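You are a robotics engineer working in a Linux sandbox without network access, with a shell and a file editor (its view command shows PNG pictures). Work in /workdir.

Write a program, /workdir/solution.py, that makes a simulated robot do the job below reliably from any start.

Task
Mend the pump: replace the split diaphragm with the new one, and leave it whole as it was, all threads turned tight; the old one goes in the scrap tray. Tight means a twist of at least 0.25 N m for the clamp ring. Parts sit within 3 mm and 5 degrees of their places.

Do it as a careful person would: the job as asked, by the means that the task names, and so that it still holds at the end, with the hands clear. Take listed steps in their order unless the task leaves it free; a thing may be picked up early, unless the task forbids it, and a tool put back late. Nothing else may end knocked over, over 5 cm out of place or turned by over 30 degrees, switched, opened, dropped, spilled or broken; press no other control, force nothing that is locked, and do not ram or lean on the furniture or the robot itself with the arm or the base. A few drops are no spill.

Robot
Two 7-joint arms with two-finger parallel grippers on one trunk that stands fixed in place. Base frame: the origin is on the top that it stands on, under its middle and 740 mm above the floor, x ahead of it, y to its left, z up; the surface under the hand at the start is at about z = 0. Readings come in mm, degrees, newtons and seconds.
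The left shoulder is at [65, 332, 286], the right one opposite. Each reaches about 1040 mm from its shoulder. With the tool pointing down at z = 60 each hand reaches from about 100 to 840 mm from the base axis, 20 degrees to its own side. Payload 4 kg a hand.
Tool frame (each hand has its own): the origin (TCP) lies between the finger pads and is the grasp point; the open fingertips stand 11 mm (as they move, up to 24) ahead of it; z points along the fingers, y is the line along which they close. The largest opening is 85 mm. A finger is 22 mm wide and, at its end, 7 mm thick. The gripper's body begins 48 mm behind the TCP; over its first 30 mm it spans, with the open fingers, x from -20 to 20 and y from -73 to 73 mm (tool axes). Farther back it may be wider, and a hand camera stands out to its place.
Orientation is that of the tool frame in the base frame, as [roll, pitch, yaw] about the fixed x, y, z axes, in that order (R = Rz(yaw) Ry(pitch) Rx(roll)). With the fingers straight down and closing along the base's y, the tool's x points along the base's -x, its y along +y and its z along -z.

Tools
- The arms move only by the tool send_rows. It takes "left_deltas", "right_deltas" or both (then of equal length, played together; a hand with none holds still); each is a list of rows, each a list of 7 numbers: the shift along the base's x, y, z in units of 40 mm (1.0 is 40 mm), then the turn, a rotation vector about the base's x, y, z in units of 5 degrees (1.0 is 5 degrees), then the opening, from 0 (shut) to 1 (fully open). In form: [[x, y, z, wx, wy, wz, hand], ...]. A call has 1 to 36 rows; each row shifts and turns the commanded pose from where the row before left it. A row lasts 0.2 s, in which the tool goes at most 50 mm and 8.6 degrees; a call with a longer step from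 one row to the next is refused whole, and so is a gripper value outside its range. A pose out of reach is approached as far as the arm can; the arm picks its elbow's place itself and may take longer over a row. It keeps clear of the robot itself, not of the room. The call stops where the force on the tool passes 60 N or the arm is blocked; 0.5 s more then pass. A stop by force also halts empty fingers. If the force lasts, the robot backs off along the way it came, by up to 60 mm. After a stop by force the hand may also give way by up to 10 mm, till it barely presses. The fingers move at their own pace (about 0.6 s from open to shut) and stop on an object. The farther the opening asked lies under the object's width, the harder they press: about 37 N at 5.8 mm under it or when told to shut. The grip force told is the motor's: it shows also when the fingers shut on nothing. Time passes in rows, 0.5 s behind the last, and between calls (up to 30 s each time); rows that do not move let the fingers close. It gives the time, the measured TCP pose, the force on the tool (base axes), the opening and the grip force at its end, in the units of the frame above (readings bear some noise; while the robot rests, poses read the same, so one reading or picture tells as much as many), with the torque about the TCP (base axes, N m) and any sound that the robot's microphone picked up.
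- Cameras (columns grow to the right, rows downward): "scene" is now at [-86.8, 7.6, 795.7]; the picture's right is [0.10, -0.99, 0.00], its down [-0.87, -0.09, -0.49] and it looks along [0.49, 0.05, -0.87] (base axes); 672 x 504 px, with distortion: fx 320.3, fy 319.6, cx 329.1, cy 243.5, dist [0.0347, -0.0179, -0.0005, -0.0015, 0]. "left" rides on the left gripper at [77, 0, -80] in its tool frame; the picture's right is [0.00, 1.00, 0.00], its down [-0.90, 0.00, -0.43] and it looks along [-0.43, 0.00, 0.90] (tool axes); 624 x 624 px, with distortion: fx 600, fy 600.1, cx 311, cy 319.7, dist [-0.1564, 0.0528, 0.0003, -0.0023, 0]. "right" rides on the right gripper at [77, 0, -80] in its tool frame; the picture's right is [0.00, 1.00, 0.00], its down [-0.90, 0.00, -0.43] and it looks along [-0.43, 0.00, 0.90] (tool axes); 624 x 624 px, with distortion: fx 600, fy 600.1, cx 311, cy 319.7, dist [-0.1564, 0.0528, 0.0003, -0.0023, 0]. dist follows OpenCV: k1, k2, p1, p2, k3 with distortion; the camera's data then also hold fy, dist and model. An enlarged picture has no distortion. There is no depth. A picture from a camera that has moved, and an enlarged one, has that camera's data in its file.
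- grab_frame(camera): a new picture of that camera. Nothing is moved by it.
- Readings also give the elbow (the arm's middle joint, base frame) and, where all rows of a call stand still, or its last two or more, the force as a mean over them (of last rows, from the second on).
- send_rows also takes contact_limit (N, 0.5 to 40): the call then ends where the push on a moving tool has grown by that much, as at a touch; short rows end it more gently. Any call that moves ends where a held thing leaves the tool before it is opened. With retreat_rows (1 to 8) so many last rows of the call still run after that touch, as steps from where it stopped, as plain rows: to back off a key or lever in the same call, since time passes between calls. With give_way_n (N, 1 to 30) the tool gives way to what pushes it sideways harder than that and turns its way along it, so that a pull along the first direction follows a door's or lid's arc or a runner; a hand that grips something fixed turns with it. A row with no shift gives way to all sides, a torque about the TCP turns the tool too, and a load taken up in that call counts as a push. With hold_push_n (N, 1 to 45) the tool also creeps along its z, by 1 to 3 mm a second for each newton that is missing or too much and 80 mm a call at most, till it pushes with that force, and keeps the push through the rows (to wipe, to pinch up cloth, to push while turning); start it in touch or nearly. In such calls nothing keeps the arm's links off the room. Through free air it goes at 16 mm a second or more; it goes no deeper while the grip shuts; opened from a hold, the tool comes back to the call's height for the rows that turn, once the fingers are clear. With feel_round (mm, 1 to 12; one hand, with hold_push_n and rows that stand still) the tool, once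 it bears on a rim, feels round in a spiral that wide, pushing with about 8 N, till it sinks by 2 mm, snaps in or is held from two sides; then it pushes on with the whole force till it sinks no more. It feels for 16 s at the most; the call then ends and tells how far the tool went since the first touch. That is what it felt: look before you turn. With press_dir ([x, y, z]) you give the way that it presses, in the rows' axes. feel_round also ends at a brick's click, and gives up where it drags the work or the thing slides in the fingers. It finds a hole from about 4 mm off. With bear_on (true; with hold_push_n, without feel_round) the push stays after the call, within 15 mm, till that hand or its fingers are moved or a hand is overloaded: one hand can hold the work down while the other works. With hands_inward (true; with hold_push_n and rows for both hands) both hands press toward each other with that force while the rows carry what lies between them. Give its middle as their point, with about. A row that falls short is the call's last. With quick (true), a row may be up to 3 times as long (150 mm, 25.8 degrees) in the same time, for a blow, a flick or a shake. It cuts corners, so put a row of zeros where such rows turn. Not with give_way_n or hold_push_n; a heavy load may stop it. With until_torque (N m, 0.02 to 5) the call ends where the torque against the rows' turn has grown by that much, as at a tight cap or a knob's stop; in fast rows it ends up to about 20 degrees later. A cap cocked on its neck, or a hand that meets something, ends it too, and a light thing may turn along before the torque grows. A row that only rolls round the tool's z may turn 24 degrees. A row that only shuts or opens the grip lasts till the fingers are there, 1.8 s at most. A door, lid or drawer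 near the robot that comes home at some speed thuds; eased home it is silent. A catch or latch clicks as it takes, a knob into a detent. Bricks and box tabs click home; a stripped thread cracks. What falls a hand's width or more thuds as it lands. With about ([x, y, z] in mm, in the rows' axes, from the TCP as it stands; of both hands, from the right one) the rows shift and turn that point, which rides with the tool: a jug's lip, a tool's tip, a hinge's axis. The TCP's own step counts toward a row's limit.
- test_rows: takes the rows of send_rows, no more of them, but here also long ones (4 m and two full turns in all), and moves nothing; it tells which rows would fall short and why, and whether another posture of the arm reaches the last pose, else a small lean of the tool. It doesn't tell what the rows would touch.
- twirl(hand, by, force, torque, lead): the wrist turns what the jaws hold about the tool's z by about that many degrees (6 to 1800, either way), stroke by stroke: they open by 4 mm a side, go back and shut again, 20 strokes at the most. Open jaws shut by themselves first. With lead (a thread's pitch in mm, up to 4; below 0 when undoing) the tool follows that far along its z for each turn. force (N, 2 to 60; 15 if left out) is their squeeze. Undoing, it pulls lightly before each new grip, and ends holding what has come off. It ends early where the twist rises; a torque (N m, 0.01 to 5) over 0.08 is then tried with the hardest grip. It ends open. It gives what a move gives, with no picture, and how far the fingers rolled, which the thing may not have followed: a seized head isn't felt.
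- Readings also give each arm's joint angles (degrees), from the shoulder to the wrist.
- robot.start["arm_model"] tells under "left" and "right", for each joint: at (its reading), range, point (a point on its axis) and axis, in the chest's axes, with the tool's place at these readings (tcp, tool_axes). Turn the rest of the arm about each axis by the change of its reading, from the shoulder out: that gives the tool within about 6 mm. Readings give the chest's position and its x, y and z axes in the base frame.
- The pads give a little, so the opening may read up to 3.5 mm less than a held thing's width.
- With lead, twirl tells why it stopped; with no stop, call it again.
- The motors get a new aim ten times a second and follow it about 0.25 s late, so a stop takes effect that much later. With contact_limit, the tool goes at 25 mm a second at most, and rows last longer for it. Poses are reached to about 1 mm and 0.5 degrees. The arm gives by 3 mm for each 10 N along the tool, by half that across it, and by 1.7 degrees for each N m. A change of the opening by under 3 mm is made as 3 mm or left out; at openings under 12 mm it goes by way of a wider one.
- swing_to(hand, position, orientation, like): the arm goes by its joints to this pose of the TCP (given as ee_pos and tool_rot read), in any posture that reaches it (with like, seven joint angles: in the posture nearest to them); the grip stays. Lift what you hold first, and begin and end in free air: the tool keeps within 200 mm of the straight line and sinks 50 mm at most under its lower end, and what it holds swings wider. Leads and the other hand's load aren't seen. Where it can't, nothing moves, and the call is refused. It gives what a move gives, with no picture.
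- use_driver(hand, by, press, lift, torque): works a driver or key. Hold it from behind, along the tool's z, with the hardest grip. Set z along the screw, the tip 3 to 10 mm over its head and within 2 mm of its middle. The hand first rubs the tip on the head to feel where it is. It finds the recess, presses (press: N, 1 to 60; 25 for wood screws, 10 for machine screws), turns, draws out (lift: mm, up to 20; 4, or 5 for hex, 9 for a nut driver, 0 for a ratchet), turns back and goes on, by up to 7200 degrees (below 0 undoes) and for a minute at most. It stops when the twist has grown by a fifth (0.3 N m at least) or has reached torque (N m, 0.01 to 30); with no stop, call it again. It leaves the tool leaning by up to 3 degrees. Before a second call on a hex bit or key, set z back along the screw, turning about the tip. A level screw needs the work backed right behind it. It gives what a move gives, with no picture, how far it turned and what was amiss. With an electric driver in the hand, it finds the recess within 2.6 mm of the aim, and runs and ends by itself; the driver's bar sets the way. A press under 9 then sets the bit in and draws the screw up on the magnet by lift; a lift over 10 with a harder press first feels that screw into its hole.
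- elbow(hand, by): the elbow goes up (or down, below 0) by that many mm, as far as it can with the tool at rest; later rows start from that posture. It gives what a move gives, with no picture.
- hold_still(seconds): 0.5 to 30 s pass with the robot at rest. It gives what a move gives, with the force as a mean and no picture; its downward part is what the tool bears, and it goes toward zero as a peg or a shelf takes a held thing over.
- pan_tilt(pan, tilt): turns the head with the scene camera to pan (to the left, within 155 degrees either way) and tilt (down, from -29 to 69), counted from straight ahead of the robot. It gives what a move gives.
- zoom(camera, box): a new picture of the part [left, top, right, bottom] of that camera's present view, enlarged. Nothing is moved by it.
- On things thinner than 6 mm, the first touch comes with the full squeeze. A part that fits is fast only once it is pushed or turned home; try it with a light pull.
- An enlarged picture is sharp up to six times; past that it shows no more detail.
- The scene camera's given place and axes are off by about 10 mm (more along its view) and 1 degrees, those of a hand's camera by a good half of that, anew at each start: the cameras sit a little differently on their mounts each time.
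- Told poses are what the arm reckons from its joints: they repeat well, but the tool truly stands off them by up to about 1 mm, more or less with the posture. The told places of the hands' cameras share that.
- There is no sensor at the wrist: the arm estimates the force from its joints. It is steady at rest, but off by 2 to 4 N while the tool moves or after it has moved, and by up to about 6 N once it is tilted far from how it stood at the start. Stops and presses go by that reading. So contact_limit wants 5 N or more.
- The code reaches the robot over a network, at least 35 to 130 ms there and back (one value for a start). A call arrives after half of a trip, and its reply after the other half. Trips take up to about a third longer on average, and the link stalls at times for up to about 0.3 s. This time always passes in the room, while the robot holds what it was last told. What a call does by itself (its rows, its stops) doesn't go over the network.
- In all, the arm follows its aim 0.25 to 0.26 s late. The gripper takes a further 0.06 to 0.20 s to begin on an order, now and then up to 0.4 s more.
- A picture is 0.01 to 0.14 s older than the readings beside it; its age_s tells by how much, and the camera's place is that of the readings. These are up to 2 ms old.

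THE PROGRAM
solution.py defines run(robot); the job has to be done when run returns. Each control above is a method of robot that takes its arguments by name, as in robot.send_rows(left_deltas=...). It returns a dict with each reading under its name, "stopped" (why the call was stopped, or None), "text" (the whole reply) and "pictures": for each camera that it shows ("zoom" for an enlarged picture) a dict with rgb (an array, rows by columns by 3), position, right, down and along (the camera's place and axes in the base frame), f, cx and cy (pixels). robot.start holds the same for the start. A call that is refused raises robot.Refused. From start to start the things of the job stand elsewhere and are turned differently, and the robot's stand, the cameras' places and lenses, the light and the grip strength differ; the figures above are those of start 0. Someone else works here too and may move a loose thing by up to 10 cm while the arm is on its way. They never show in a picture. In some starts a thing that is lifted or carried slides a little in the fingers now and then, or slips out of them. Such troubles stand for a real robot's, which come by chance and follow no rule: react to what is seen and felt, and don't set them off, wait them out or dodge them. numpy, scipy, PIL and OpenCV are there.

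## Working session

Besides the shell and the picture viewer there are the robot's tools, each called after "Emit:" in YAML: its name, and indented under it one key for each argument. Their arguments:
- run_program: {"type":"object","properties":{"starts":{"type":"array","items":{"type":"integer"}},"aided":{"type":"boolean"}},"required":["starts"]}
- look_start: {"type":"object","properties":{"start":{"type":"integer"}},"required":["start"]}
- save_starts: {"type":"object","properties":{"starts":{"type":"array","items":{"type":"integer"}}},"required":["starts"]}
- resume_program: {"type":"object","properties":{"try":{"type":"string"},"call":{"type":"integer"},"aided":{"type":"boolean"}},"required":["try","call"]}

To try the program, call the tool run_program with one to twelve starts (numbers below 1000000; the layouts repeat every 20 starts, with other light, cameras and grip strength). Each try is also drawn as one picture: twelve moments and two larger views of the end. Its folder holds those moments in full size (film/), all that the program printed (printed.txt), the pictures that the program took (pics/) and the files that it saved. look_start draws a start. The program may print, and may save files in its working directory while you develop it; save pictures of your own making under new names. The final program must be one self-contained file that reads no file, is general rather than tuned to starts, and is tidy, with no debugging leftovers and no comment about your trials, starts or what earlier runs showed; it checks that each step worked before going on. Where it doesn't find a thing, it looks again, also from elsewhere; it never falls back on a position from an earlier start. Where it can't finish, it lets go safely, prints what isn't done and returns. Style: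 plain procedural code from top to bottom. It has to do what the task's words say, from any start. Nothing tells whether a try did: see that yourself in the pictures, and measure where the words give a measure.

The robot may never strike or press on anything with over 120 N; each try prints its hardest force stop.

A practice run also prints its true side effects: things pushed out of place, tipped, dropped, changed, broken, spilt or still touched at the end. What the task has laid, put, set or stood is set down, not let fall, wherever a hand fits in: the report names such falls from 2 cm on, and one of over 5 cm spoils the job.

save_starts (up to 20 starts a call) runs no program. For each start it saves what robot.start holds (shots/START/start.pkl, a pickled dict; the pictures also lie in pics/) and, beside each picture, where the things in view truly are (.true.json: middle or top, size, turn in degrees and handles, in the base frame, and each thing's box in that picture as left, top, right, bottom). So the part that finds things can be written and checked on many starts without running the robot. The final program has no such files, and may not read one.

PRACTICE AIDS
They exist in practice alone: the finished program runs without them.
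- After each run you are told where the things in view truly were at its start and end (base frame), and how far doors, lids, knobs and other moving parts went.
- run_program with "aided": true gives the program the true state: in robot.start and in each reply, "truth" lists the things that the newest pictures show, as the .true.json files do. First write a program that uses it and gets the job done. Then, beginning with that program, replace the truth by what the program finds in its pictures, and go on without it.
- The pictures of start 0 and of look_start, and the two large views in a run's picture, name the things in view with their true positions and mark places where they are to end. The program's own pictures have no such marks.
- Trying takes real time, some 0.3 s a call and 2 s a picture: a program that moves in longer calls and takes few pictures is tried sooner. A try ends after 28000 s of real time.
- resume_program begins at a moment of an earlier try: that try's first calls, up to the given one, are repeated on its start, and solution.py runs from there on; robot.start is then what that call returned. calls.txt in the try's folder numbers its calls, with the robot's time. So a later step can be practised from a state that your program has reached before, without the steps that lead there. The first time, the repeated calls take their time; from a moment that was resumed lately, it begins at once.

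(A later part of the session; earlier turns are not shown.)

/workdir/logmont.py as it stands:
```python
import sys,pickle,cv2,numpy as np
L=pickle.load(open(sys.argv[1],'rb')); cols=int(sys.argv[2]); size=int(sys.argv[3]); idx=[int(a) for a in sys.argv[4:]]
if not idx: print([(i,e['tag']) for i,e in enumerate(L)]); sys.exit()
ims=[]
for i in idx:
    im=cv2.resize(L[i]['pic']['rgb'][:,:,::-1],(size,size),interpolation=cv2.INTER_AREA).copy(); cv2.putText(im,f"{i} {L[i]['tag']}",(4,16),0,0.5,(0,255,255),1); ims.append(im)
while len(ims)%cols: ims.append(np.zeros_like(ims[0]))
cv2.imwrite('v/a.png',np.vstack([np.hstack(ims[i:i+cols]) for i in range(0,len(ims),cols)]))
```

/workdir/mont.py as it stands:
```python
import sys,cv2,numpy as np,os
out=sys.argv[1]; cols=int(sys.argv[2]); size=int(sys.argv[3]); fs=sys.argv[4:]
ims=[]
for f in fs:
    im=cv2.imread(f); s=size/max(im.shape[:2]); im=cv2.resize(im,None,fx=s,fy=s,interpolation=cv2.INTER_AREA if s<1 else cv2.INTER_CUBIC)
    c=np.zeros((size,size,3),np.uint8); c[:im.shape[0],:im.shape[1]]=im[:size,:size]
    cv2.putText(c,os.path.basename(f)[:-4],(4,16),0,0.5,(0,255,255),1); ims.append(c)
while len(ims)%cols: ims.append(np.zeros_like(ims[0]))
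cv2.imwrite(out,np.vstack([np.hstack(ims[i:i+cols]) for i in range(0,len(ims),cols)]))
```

```bash
cd /workdir && cat solution.py exp.py leaf0.py; ls runs runs/* | head -60; python3 -c "
import pickle,json
s=pickle.load(open('shots/3/start.pkl','rb'))
print(s.keys())
print({k:(v if k!='rgb' else v.shape) for k,v in s['pictures']['scene'].items()})
print(s['arm_model'])
for t in json.load(open('shots/3/pics/000_scene.true.json'))['things']: print(t)
"; ls shots/3/pics
```

```text
import numpy as np, cv2, time, pickle
from scipy.spatial.transform import Rotation as Rot
S = {'log':[]}
SH={'left':np.array([65,332,286.]),'right':np.array([65,-332,286.])}
def note(r):
    if 'left_ee_pos' in r: S['r'] = r
    return r
def pos(h): return np.array(S['r'][h+'_ee_pos'], float)
def rot(h): return Rot.from_euler('xyz', S['r'][h+'_tool_rot'], degrees=True)
def down(yaw, tilt=0):
    return Rot.from_euler('z', yaw, degrees=True)*Rot.from_euler('xyz',[180,0,180],degrees=True)*Rot.from_euler('y', tilt, degrees=True)
def yaw_of(h):
    x=-rot(h).as_matrix()[:,0]; return np.degrees(np.arctan2(x[1],x[0]))
def wrap(a): return (a+180)%360-180
def az(h,p): return np.degrees(np.arctan2(p[1]-SH[h][1],p[0]-SH[h][0]))
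def show(tag,h):
    r=S['r']
    extra=[l[:110] for l in r['text'].split('\n') if not l.startswith(('left','right_','right joints','clock','chest','head pan','stopped'))]
    print(tag, 't',r['clock'], r[h+'_ee_pos'], r[h+'_tool_rot'], 'F', r[h+'_ft_force'], 'M', r[h+'_moment'], 'gap', r[h+'_finger_gap'], r[h+'_grasp_force'],'j7',r[h+'_joint angles'][6], (r['stopped'] or '')[:90], extra or '')
def rows(robot,h,rs,**kw):
    while rs:
        note(robot.send_rows(**{h+'_deltas': [[float(x) for x in r] for r in rs[:36]]}, **kw)); rs = rs[36:]
        if S['r']['stopped']: break
    return S['r']
def go(robot, h, p=None, yaw=None, grip=None, step=40, astep=8, still=0, **kw):
    p0 = pos(h); y0=yaw_of(h)
    p = p0 if p is None else np.array(p, float)
    yaw = y0 if yaw is None else yaw
    if grip is not None: S['g'+h]=grip/85
    g = S.get('g'+h, 1.0)
    s=1 if h=='right' else -1
    j=S['r'][h+'_joint angles'][6]
    dy=min([wrap(yaw-y0)+k*360 for k in(-1,0,1)],key=lambda d:abs(j+s*(d-wrap(az(h,p)-az(h,p0))))+0.05*abs(d))
    d = p-p0; w = np.degrees((down(y0)*rot(h).inv()).as_rotvec())
    n = int(max(1, np.ceil(np.linalg.norm(d)/step), np.ceil(abs(dy)/astep)))
    first=np.degrees((Rot.from_euler('z',dy/n,degrees=True)*Rot.from_rotvec(np.radians(w))).as_rotvec())
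    rs = [list(d/n/40)+list(first/5)+[g]]+[list(d/n/40)+[0,0,dy/n/5]+[g] for _ in range(n-1)]+[[0]*6+[g]]*still
    return rows(robot,h,rs,**kw)
def grip(robot,h,mm):
    S['g'+h]=mm/85
    return rows(robot,h,[[0]*6+[mm/85]]*2)
def snap(robot, cam, tag='', names=()):
    r = robot.grab_frame(camera=cam)
    S['log'].append(dict(tag=tag,cam=cam,pic=r['pictures'][cam],truth=r.get('truth'),r={k:v for k,v in S['r'].items() if k!='pictures'}))
    t=r.get('truth') or []
    t=t if isinstance(t,list) else t['things']
    for o in t:
        S[o['name']]=o
        if o['name'] in names: print('      T',tag, o['name'],o['centre'],'yaw',o['yaw'],'tilt',o['tilt'])
    return r
def dump():
    pickle.dump(S['log'],open('log.pkl','wb'))
HOLD={'clamp ring':22,'pump head':29,'valve block':33.5,'split diaphragm':32,'new diaphragm':32}
WID={'clamp ring':58,'pump head':42,'valve block':35,'split diaphragm':12,'new diaphragm':12}
FOOT={'clamp ring':99,'pump head':100,'valve block':92,'split diaphragm':88,'new diaphragm':88}
def put(robot,h,n,xy,yaw):
    go(robot,h,[*xy,pos(h)[2]],yaw); snap(robot,h,'over',[n])
    go(robot,h,[*xy,HOLD[n]+12],yaw)
    go(robot,h,[*xy,HOLD[n]-6],yaw,step=1,contact_limit=6); show('down',h)
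    assert S['r']['stopped']
    grip(robot,h,min(85,WID[n]+22))
    go(robot,h,[*xy,100],yaw); snap(robot,h,'put '+n,[n])
    go(robot,h,[*xy,200],yaw)
def run(robot):
  try:
    note(robot.hold_still(seconds=0.5))
    h='right'; S['g'+h]=g=50/85
    N=['clamp ring','pump head']
    show('s',h); snap(robot,h,'t',N)
    for k in range(24):
        rows(robot,h,[[0,0,0,0,0,-3/5,g]]); show('  step',h)
        if k%4==3: snap(robot,h,'t',N)
  finally: dump()
def run(robot):
  try:
    note(robot.hold_still(seconds=0.5))
    h='right'; S['g'+h]=g=50/85
    N=['clamp ring','pump head']
    show('s',h); snap(robot,h,'t',N)
    for k in range(24):
        rows(robot,h,[[0,0,0,0,0,-3/5,g]]); show('  step',h)
        if k%4==3: snap(robot,h,'t',N)
  finally: dump()
import pickle,cv2,numpy as np,json,cal0
ims=[]
for i,c in [(11,'right'),(3,'left'),(12,'right'),(8,'left')]:
    s=pickle.load(open(f'shots/{i}/start.pkl','rb')); p=s['pictures'][c]
    o=[o for o in json.load(open(f'shots/{i}/pics/000_scene.true.json'))['things'] if o['name']=='pump leaflet'][0]
    a=np.radians(o['yaw']); t=np.array([np.cos(a),np.sin(a),0]); n=np.array([-t[1],t[0],0]); e=np.array(o['centre'])*[1,1,0]-n*96.5
    # rectify onto a face leaning back by 30 degrees
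    up=n*np.sin(np.radians(30))+np.array([0,0,np.cos(np.radians(30))])
    T,U=np.meshgrid(np.arange(-240,240,1.),np.arange(340,-30,-1.))
    X=e+T[...,None]*t+U[...,None]*up
    uv=cal0.proj(p,np.load('v/m11.npy') if i==11 else np.zeros(6),X.reshape(-1,3)).reshape(*T.shape,2).astype(np.float32)
    im=cv2.remap(p['rgb'][:,:,::-1].copy(),uv[...,0],uv[...,1],cv2.INTER_LINEAR)
    for x in (30,240,450): cv2.line(im,(x,0),(x,369),(255,0,255),1)
    for y in (340,240,140,40): cv2.line(im,(0,y),(479,y),(255,0,255),1)
    ims.append(im)
cv2.imwrite('v/b.png',np.hstack(ims)); print('ok')
runs:
002_start11
003_start11
004_start11
005_start11
006_start11
007_start11
008_start11
009_start11
010_start11

runs/002_start11:
calls.txt
film
film.png
pics
printed.txt
solution.py

runs/003_start11:
calls.txt
film
film.png
pics
printed.txt
solution.py

runs/004_start11:
calls.txt
film
film.png
pics
printed.txt
solution.py

runs/005_start11:
calls.txt
film
film.png
pics
printed.txt
solution.py

runs/006_start11:
calls.txt
film
film.png
pics
printed.txt
solution.py

runs/007_start11:
calls.txt
film
film.png
log.pkl
pics
printed.txt
solution.py

dict_keys(['stopped', 'text', 'clock', 'left_ee_pos', 'left_tool_rot', 'left_ft_force', 'left_moment', 'left_finger_gap', 'left_grasp_force', 'left_joint angles', 'left_elbow', 'right_ee_pos', 'right_tool_rot', 'right_ft_force', 'right_moment', 'right_finger_gap', 'right_grasp_force', 'right_joint angles', 'right_elbow', 'chest position', 'chest axes', 'head pan, tilt', 'pictures', 'arm_model'])
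{'position': array([-83.6,  18.4, 792.6]), 'right': array([ 0.2337, -0.9723,  0.    ]), 'down': array([-0.8332, -0.2003, -0.5155]), 'along': array([ 0.5012,  0.1205, -0.8569]), 'f': 311.8, 'cx': 329.1, 'cy': 243.5, 'fy': 311.2, 'dist': array([ 0.0347, -0.0179, -0.0005, -0.0015,  0.    ]), 'model': 'radial', 'age_s': 0.037, 'rgb': (504, 672, 3)}
{'left': {'at': [32.43, 31.09, -16.11, 52.45, 8.33, 97.38, 134.76], 'range': [[-175.0, 175.0], [-126.0, 126.0], [-175.0, 175.0], [2.0, 145.0], [-175.0, 175.0], [-117.0, 117.0], [-175.0, 175.0]], 'point': [[60.0, 330.0, -128.3], [62.9, 334.5, 0.0], [158.0, 281.6, 180.2], [245.1, 219.0, 361.3], [386.1, 67.9, 388.9], [459.9, -6.9, 402.6], [459.9, -7.0, 235.1]], 'axis': [[0.0, 0.0, -1.0], [0.5363, 0.844, 0.0], [0.4359, -0.277, 0.8563], [0.7158, 0.6834, -0.1433], [0.6982, -0.7043, 0.1285], [0.7101, 0.7041, 0.0004], [0.0003, 0.0002, -1.0]], 'slides': [False, False, False, False, False, False, False], 'tcp': [459.9, -6.9, 93.1], 'tool_axes': [[-1.0, 0.0002, -0.0003], [0.0002, 1.0, 0.0002], [0.0003, 0.0002, -1.0]]}, 'right': {'at': [23.54, 10.92, 60.94, 80.1, -9.5, 94.52, -143.87], 'range': [[-175.0, 175.0], [-126.0, 126.0], [-175.0, 175.0], [2.0, 145.0], [-175.0, 175.0], [-117.0, 117.0], [-175.0, 175.0]], 'point': [[60.0, -330.0, -128.3], [62.1, -334.9, 0.0], [101.2, -324.9, 206.6], [141.5, -303.9, 412.1], [313.0, -421.6, 427.4], [398.3, -483.9, 435.7], [398.2, -483.8, 268.2]], 'axis': [[0.0, 0.0, 1.0], [-0.3993, 0.9168, 0.0], [-0.1736, -0.0756, -0.9819], [0.5929, 0.7881, -0.1656], [-0.8045, 0.5888, -0.0782], [0.5907, 0.8069, -0.001], [0.0011, 0.0005, 1.0]], 'slides': [False, False, False, False, False, False, False], 'tcp': [398.1, -483.9, 126.1], 'tool_axes': [[-1.0, 0.0014, 0.0011], [0.0014, 1.0, -0.0005], [-0.0011, -0.0005, -1.0]]}}
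{'name': 'new diaphragm', 'centre': [142.0, -170.0, 10.0], 'size': [41.0, 41.0, 20.0], 'yaw': 120.0, 'tilt': 0, 'foot_top_z': [0.0, 20.0], 'box': [414, 334, 430, 351]}
{'name': 'pump head', 'centre': [270.0, -150.0, 123.0], 'size': [49.0, 49.0, 46.0], 'yaw': -90.0, 'tilt': 0, 'foot_top_z': [100.0, 146.0], 'box': [421, 269, 441, 287]}
{'name': 'clamp ring', 'centre': [270.0, -150.0, 101.0], 'size': [58.0, 58.0, 18.0], 'yaw': -90.0, 'tilt': 0, 'foot_top_z': [92.0, 110.0], 'box': [416, 268, 442, 293]}
{'name': 'scrap tray inside', 'top': [300.0, 120.0, 4.0], 'size': [120.0, 90.0], 'yaw': -90.0}
{'name': 'pump leaflet', 'centre': [500.0, -229.0, 133.0], 'size': [420.0, 193.0, 265.0], 'yaw': -98.0, 'tilt': 0, 'foot_top_z': [0.0, 265.0], 'box': [378, 135, 588, 282]}
{'name': 'scrap tray', 'centre': [300.0, 120.0, 13.0], 'size': [130.0, 100.0, 26.0], 'yaw': -90.0, 'tilt': 0, 'foot_top_z': [0.0, 26.0], 'box': [301, 241, 352, 283]}
000_left.json
000_left.png
000_left.true.json
000_right.json
000_right.png
000_right.true.json
000_scene.json
000_scene.png
000_scene.true.json
```

```bash
cd /workdir && python3 mont.py v/a.png 4 490 $(for i in 0 1 2 3 4 5 6 7 8 9 10 11; do ls shots/$i/pics/*scene.png; done) && python3 mont.py v/b.png 4 490 $(for i in 12 13 14 15 16 17 18 19; do ls shots/$i/pics/*scene.png; done)
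```

```text
(no output)
```

View /workdir/v/a.png

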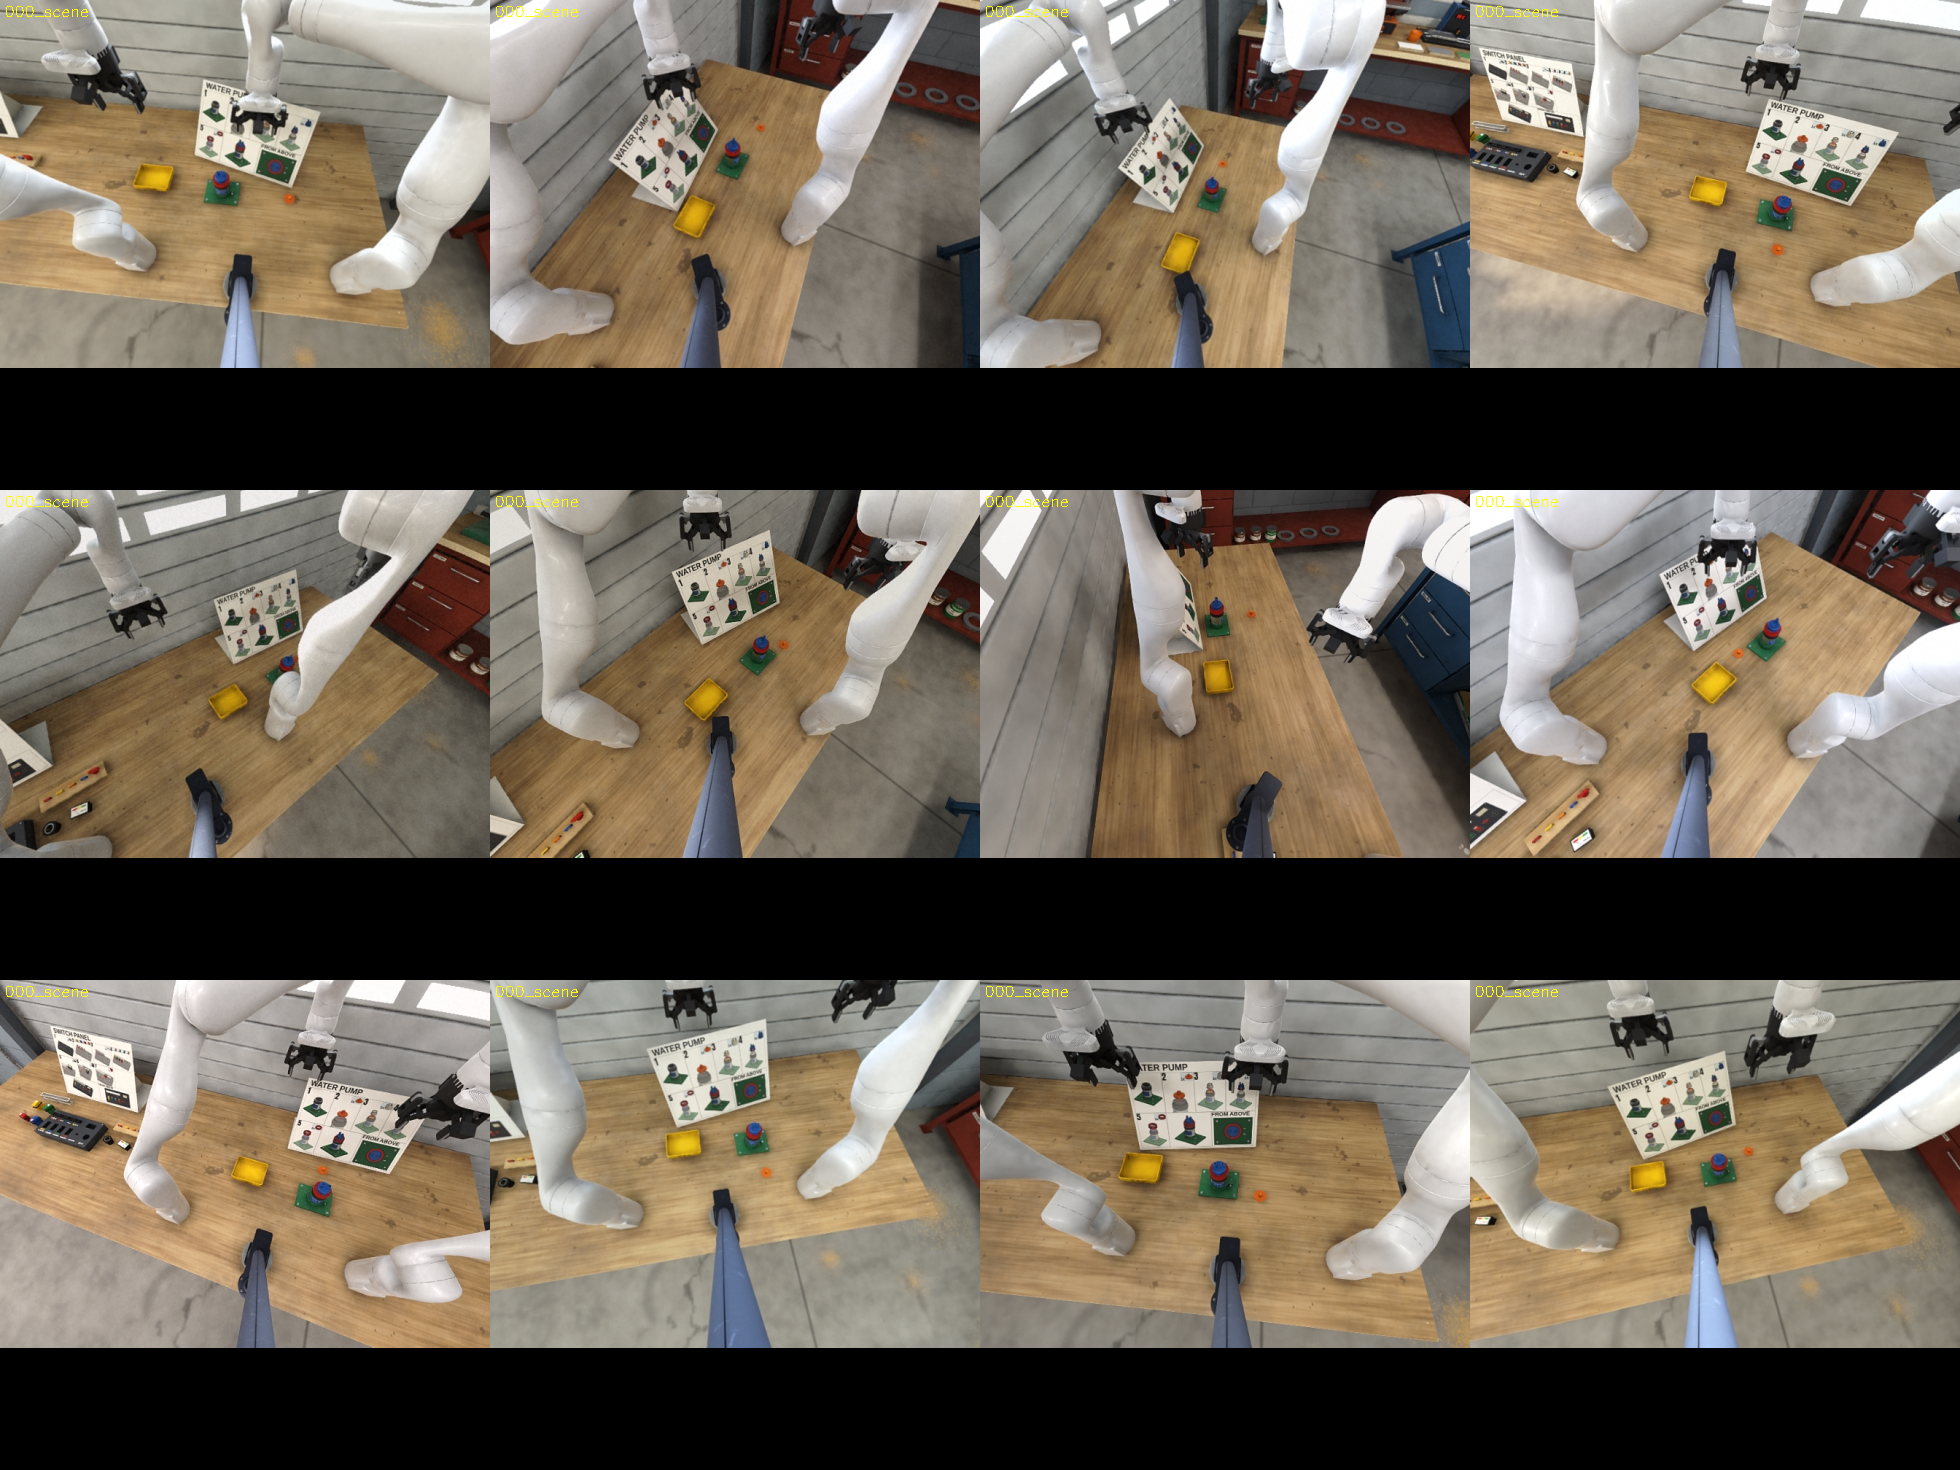

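View /workdir/v/b.png

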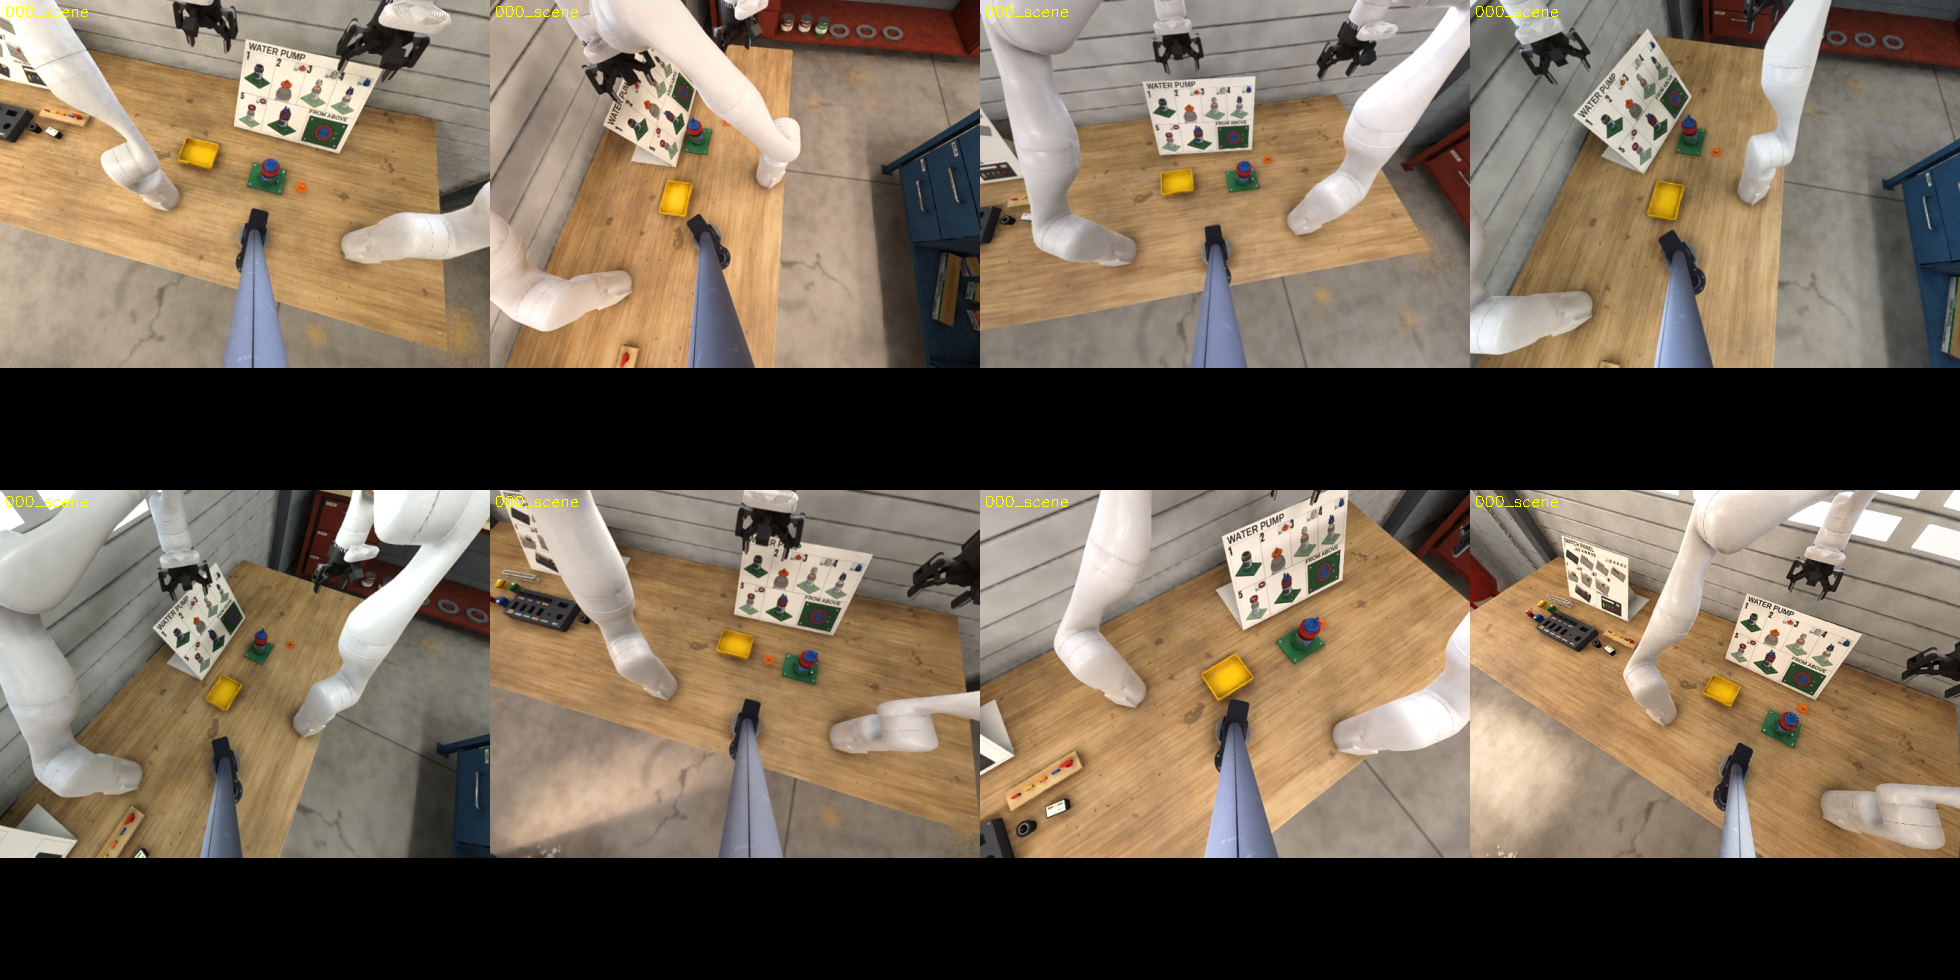

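```bash
cd /workdir && cat > truth.py <<'E'
import json,glob,pickle
def truth(i):
    T={}
    for f in sorted(glob.glob(f'shots/{i}/pics/*.true.json')):
        for t in json.load(open(f))['things']: T[t['name']]=t
    return T
def start(i): return pickle.load(open(f'shots/{i}/start.pkl','rb'))
if __name__=='__main__':
  for i in range(20):
    T=truth(i); s=start(i)
    f=lambda n:(tuple(int(x) for x in T[n]['centre'][:2])+(int(T[n]['yaw']),)) if n in T else None
    print(i,'pump',f('pump head') or f('clamp ring'),'new',f('new diaphragm'),'tray',f('scrap tray'),'leaf',f('pump leaflet'),'L',[int(x) for x in s['left_ee_pos']],'R',[int(x) for x in s['right_ee_pos']],s['head pan, tilt'])
E
python3 truth.py
```

```text
0 pump (320, 100, -90) new (320, -156, -177) tray (350, 370, -90) leaf (517, 11, -106) L [321, 328, 399] R [376, -3, 300] [5.9, 60.4]
1 pump (403, -233, -45) new (537, -424, 16) tray (233, -21, -45) leaf (500, -30, -40) L [453, -81, 334] R [399, -483, 417] [-22.2, 59.7]
2 pump (332, -233, -45) new (488, -369, -27) tray None leaf (558, -123, -43) L [459, -20, 361] R [405, -478, 382] [-27.2, 54.2]
3 pump (270, -150, -90) new (142, -170, 120) tray (300, 120, -90) leaf (500, -229, -98) L [459, -6, 379] R [398, -483, 411] [13.5, 59.0]
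4 pump (220, -500, -90) new (257, -627, 109) tray (250, -230, -90) leaf None L [452, -81, 335] R [164, -656, 411] [-34.5, 55.9]
5 pump (332, -163, -45) new (389, -280, -83) tray None leaf (595, -69, -60) L [543, 13, 347] R [383, -438, 324] [-3.4, 64.4]
6 pump (481, 509, 45) new (627, 425, 64) tray (269, 339, 45) leaf (405, 688, 48) L [398, 535, 351] R [372, 54, 301] [37.4, 57.8]
7 pump (438, -269, -45) new (398, -155, -89) tray (269, -57, -45) leaf (619, -82, -50) L [452, -81, 338] R [357, -453, 414] [-1.7, 61.2]
8 pump (270, -150, -90) new (408, -165, -68) tray (300, 120, -90) leaf (568, -210, -88) L [543, 19, 327] R [364, -279, 377] [19.0, 59.9]
9 pump (270, -150, -90) new (136, -181, 61) tray (300, 120, -90) leaf (519, -46, -79) L [543, 7, 324] R [454, -441, 362] [-8.7, 68.8]
10 pump (270, 50, -90) new (240, -89, 113) tray (300, 320, -90) leaf (498, 152, -83) L [343, 304, 367] R [375, -20, 346] [5.7, 60.4]
11 pump (220, -100, -90) new (286, -243, 57) tray (250, 170, -90) leaf (471, 3, -77) L [456, 57, 383] R [293, -235, 415] [-10.8, 64.1]
12 pump (220, 0, -90) new (216, -127, 44) tray (250, 270, -90) leaf (494, -37, -93) L [399, 230, 356] R [349, -139, 402] [14.8, 68.8]
13 pump (368, -198, -45) new (370, -355, 75) tray (198, 14, -45) leaf (534, -135, -45) L [369, -72, 376] R [368, -399, 325] [-35.9, 68.8]
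14 pump (270, -150, -90) new (350, -284, 42) tray (300, 120, -90) leaf (530, -26, -96) L [542, 20, 340] R [430, -455, 340] [-8.5, 62.8]
15 pump (368, -269, -45) new (266, -322, 105) tray None leaf (535, -168, -58) L [543, -16, 331] R [409, -585, 336] [-34.8, 65.2]
16 pump (438, -269, -45) new (430, -425, -30) tray (269, -57, -45) leaf (574, -53, -43) L [459, -18, 372] R [403, -479, 339] [-15.1, 59.4]
17 pump (270, -150, -90) new (274, -25, 134) tray (300, 120, -90) leaf (544, -43, -89) L [369, 68, 394] R [331, -318, 391] [15.0, 68.8]
18 pump (332, -163, -45) new (421, -221, 50) tray None leaf (552, -65, -49) L [542, -32, 333] R [439, -447, 336] [11.8, 68.8]
19 pump (220, -100, -90) new (336, -155, -42) tray None leaf (500, 18, -92) L [543, 28, 353] R [342, -307, 358] [27.2, 57.6]
```

```bash
cd /workdir && python3 logmont.py v/log007.pkl 1 1 && python3 logmont.py v/log008.pkl 1 1 && python3 logmont.py v/log007.pkl 5 400 0 2 6 14 16 19 21 24 26 27 28 29 30 31 20
```

```text
[(0, 'cal'), (1, 'cal'), (2, 'cal'), (3, 'cal'), (4, 'cal'), (5, 'cal'), (6, 'cal'), (7, 'cal'), (8, 'stroke'), (9, 'stroke'), (10, 'stroke'), (11, 'stroke'), (12, 'stroke'), (13, 'held'), (14, 'over'), (15, 'put clamp ring'), (16, 'above pump head'), (17, 'gripped pump head'), (18, 'held pump head'), (19, 'over'), (20, 'put pump head'), (21, 'above valve block'), (22, 'gripped valve block'), (23, 'held valve block'), (24, 'over'), (25, 'put valve block'), (26, 'above split diaphragm'), (27, 'gripped split diaphragm'), (28, 'held split diaphragm'), (29, 'over'), (30, 'put split diaphragm')]
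[(0, 'table new diaphragm'), (1, 'gripped new diaphragm'), (2, 'over new diaphragm'), (3, 'in new diaphragm'), (4, 'in new diaphragm'), (5, 'in new diaphragm'), (6, 'in new diaphragm'), (7, 'done new diaphragm'), (8, 'table valve block'), (9, 'gripped valve block'), (10, 'over valve block'), (11, 'in valve block'), (12, 'in valve block'), (13, 'in valve block'), (14, 'in valve block'), (15, 'done valve block'), (16, 'table pump head'), (17, 'gripped pump head'), (18, 'over pump head'), (19, 'in pump head'), (20, 'in pump head'), (21, 'in pump head'), (22, 'in pump head'), (23, 'done pump head'), (24, 'table clamp ring'), (25, 'gripped clamp ring'), (26, 'over clamp ring'), (27, 'in clamp ring'), (28, 'in clamp ring'), (29, 'in clamp ring'), (30, 'in clamp ring')]Traceback (most recent call last):
  File "/workdir/logmont.py", line 6, in <module>
    im=cv2.resize(L[i]['pic']['rgb'][:,:,::-1],(size,size),interpolation=cv2.INTER_AREA).copy(); cv2.putText(im,f"{i} {L[i]['tag']}",(4,16),0,0.5,(0,255,255),1); ims.append(im)
                  ~^^^
IndexError: list index out of range
```

```bash
cd /workdir && python3 logmont.py v/log008.pkl 5 400 0 1 2 7 10 15 18 23 26 30 && cp v/a.png v/b.png && python3 logmont.py v/log007.pkl 5 400 0 2 6 15 16 19 20 21 24 25 26 27 28 29 30 && python3 -c "
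import cv2,numpy as np
cv2.imwrite('v/a.png',np.vstack([cv2.imread('v/a.png'),cv2.imread('v/b.png')]))"
```

```text
(no output)
```

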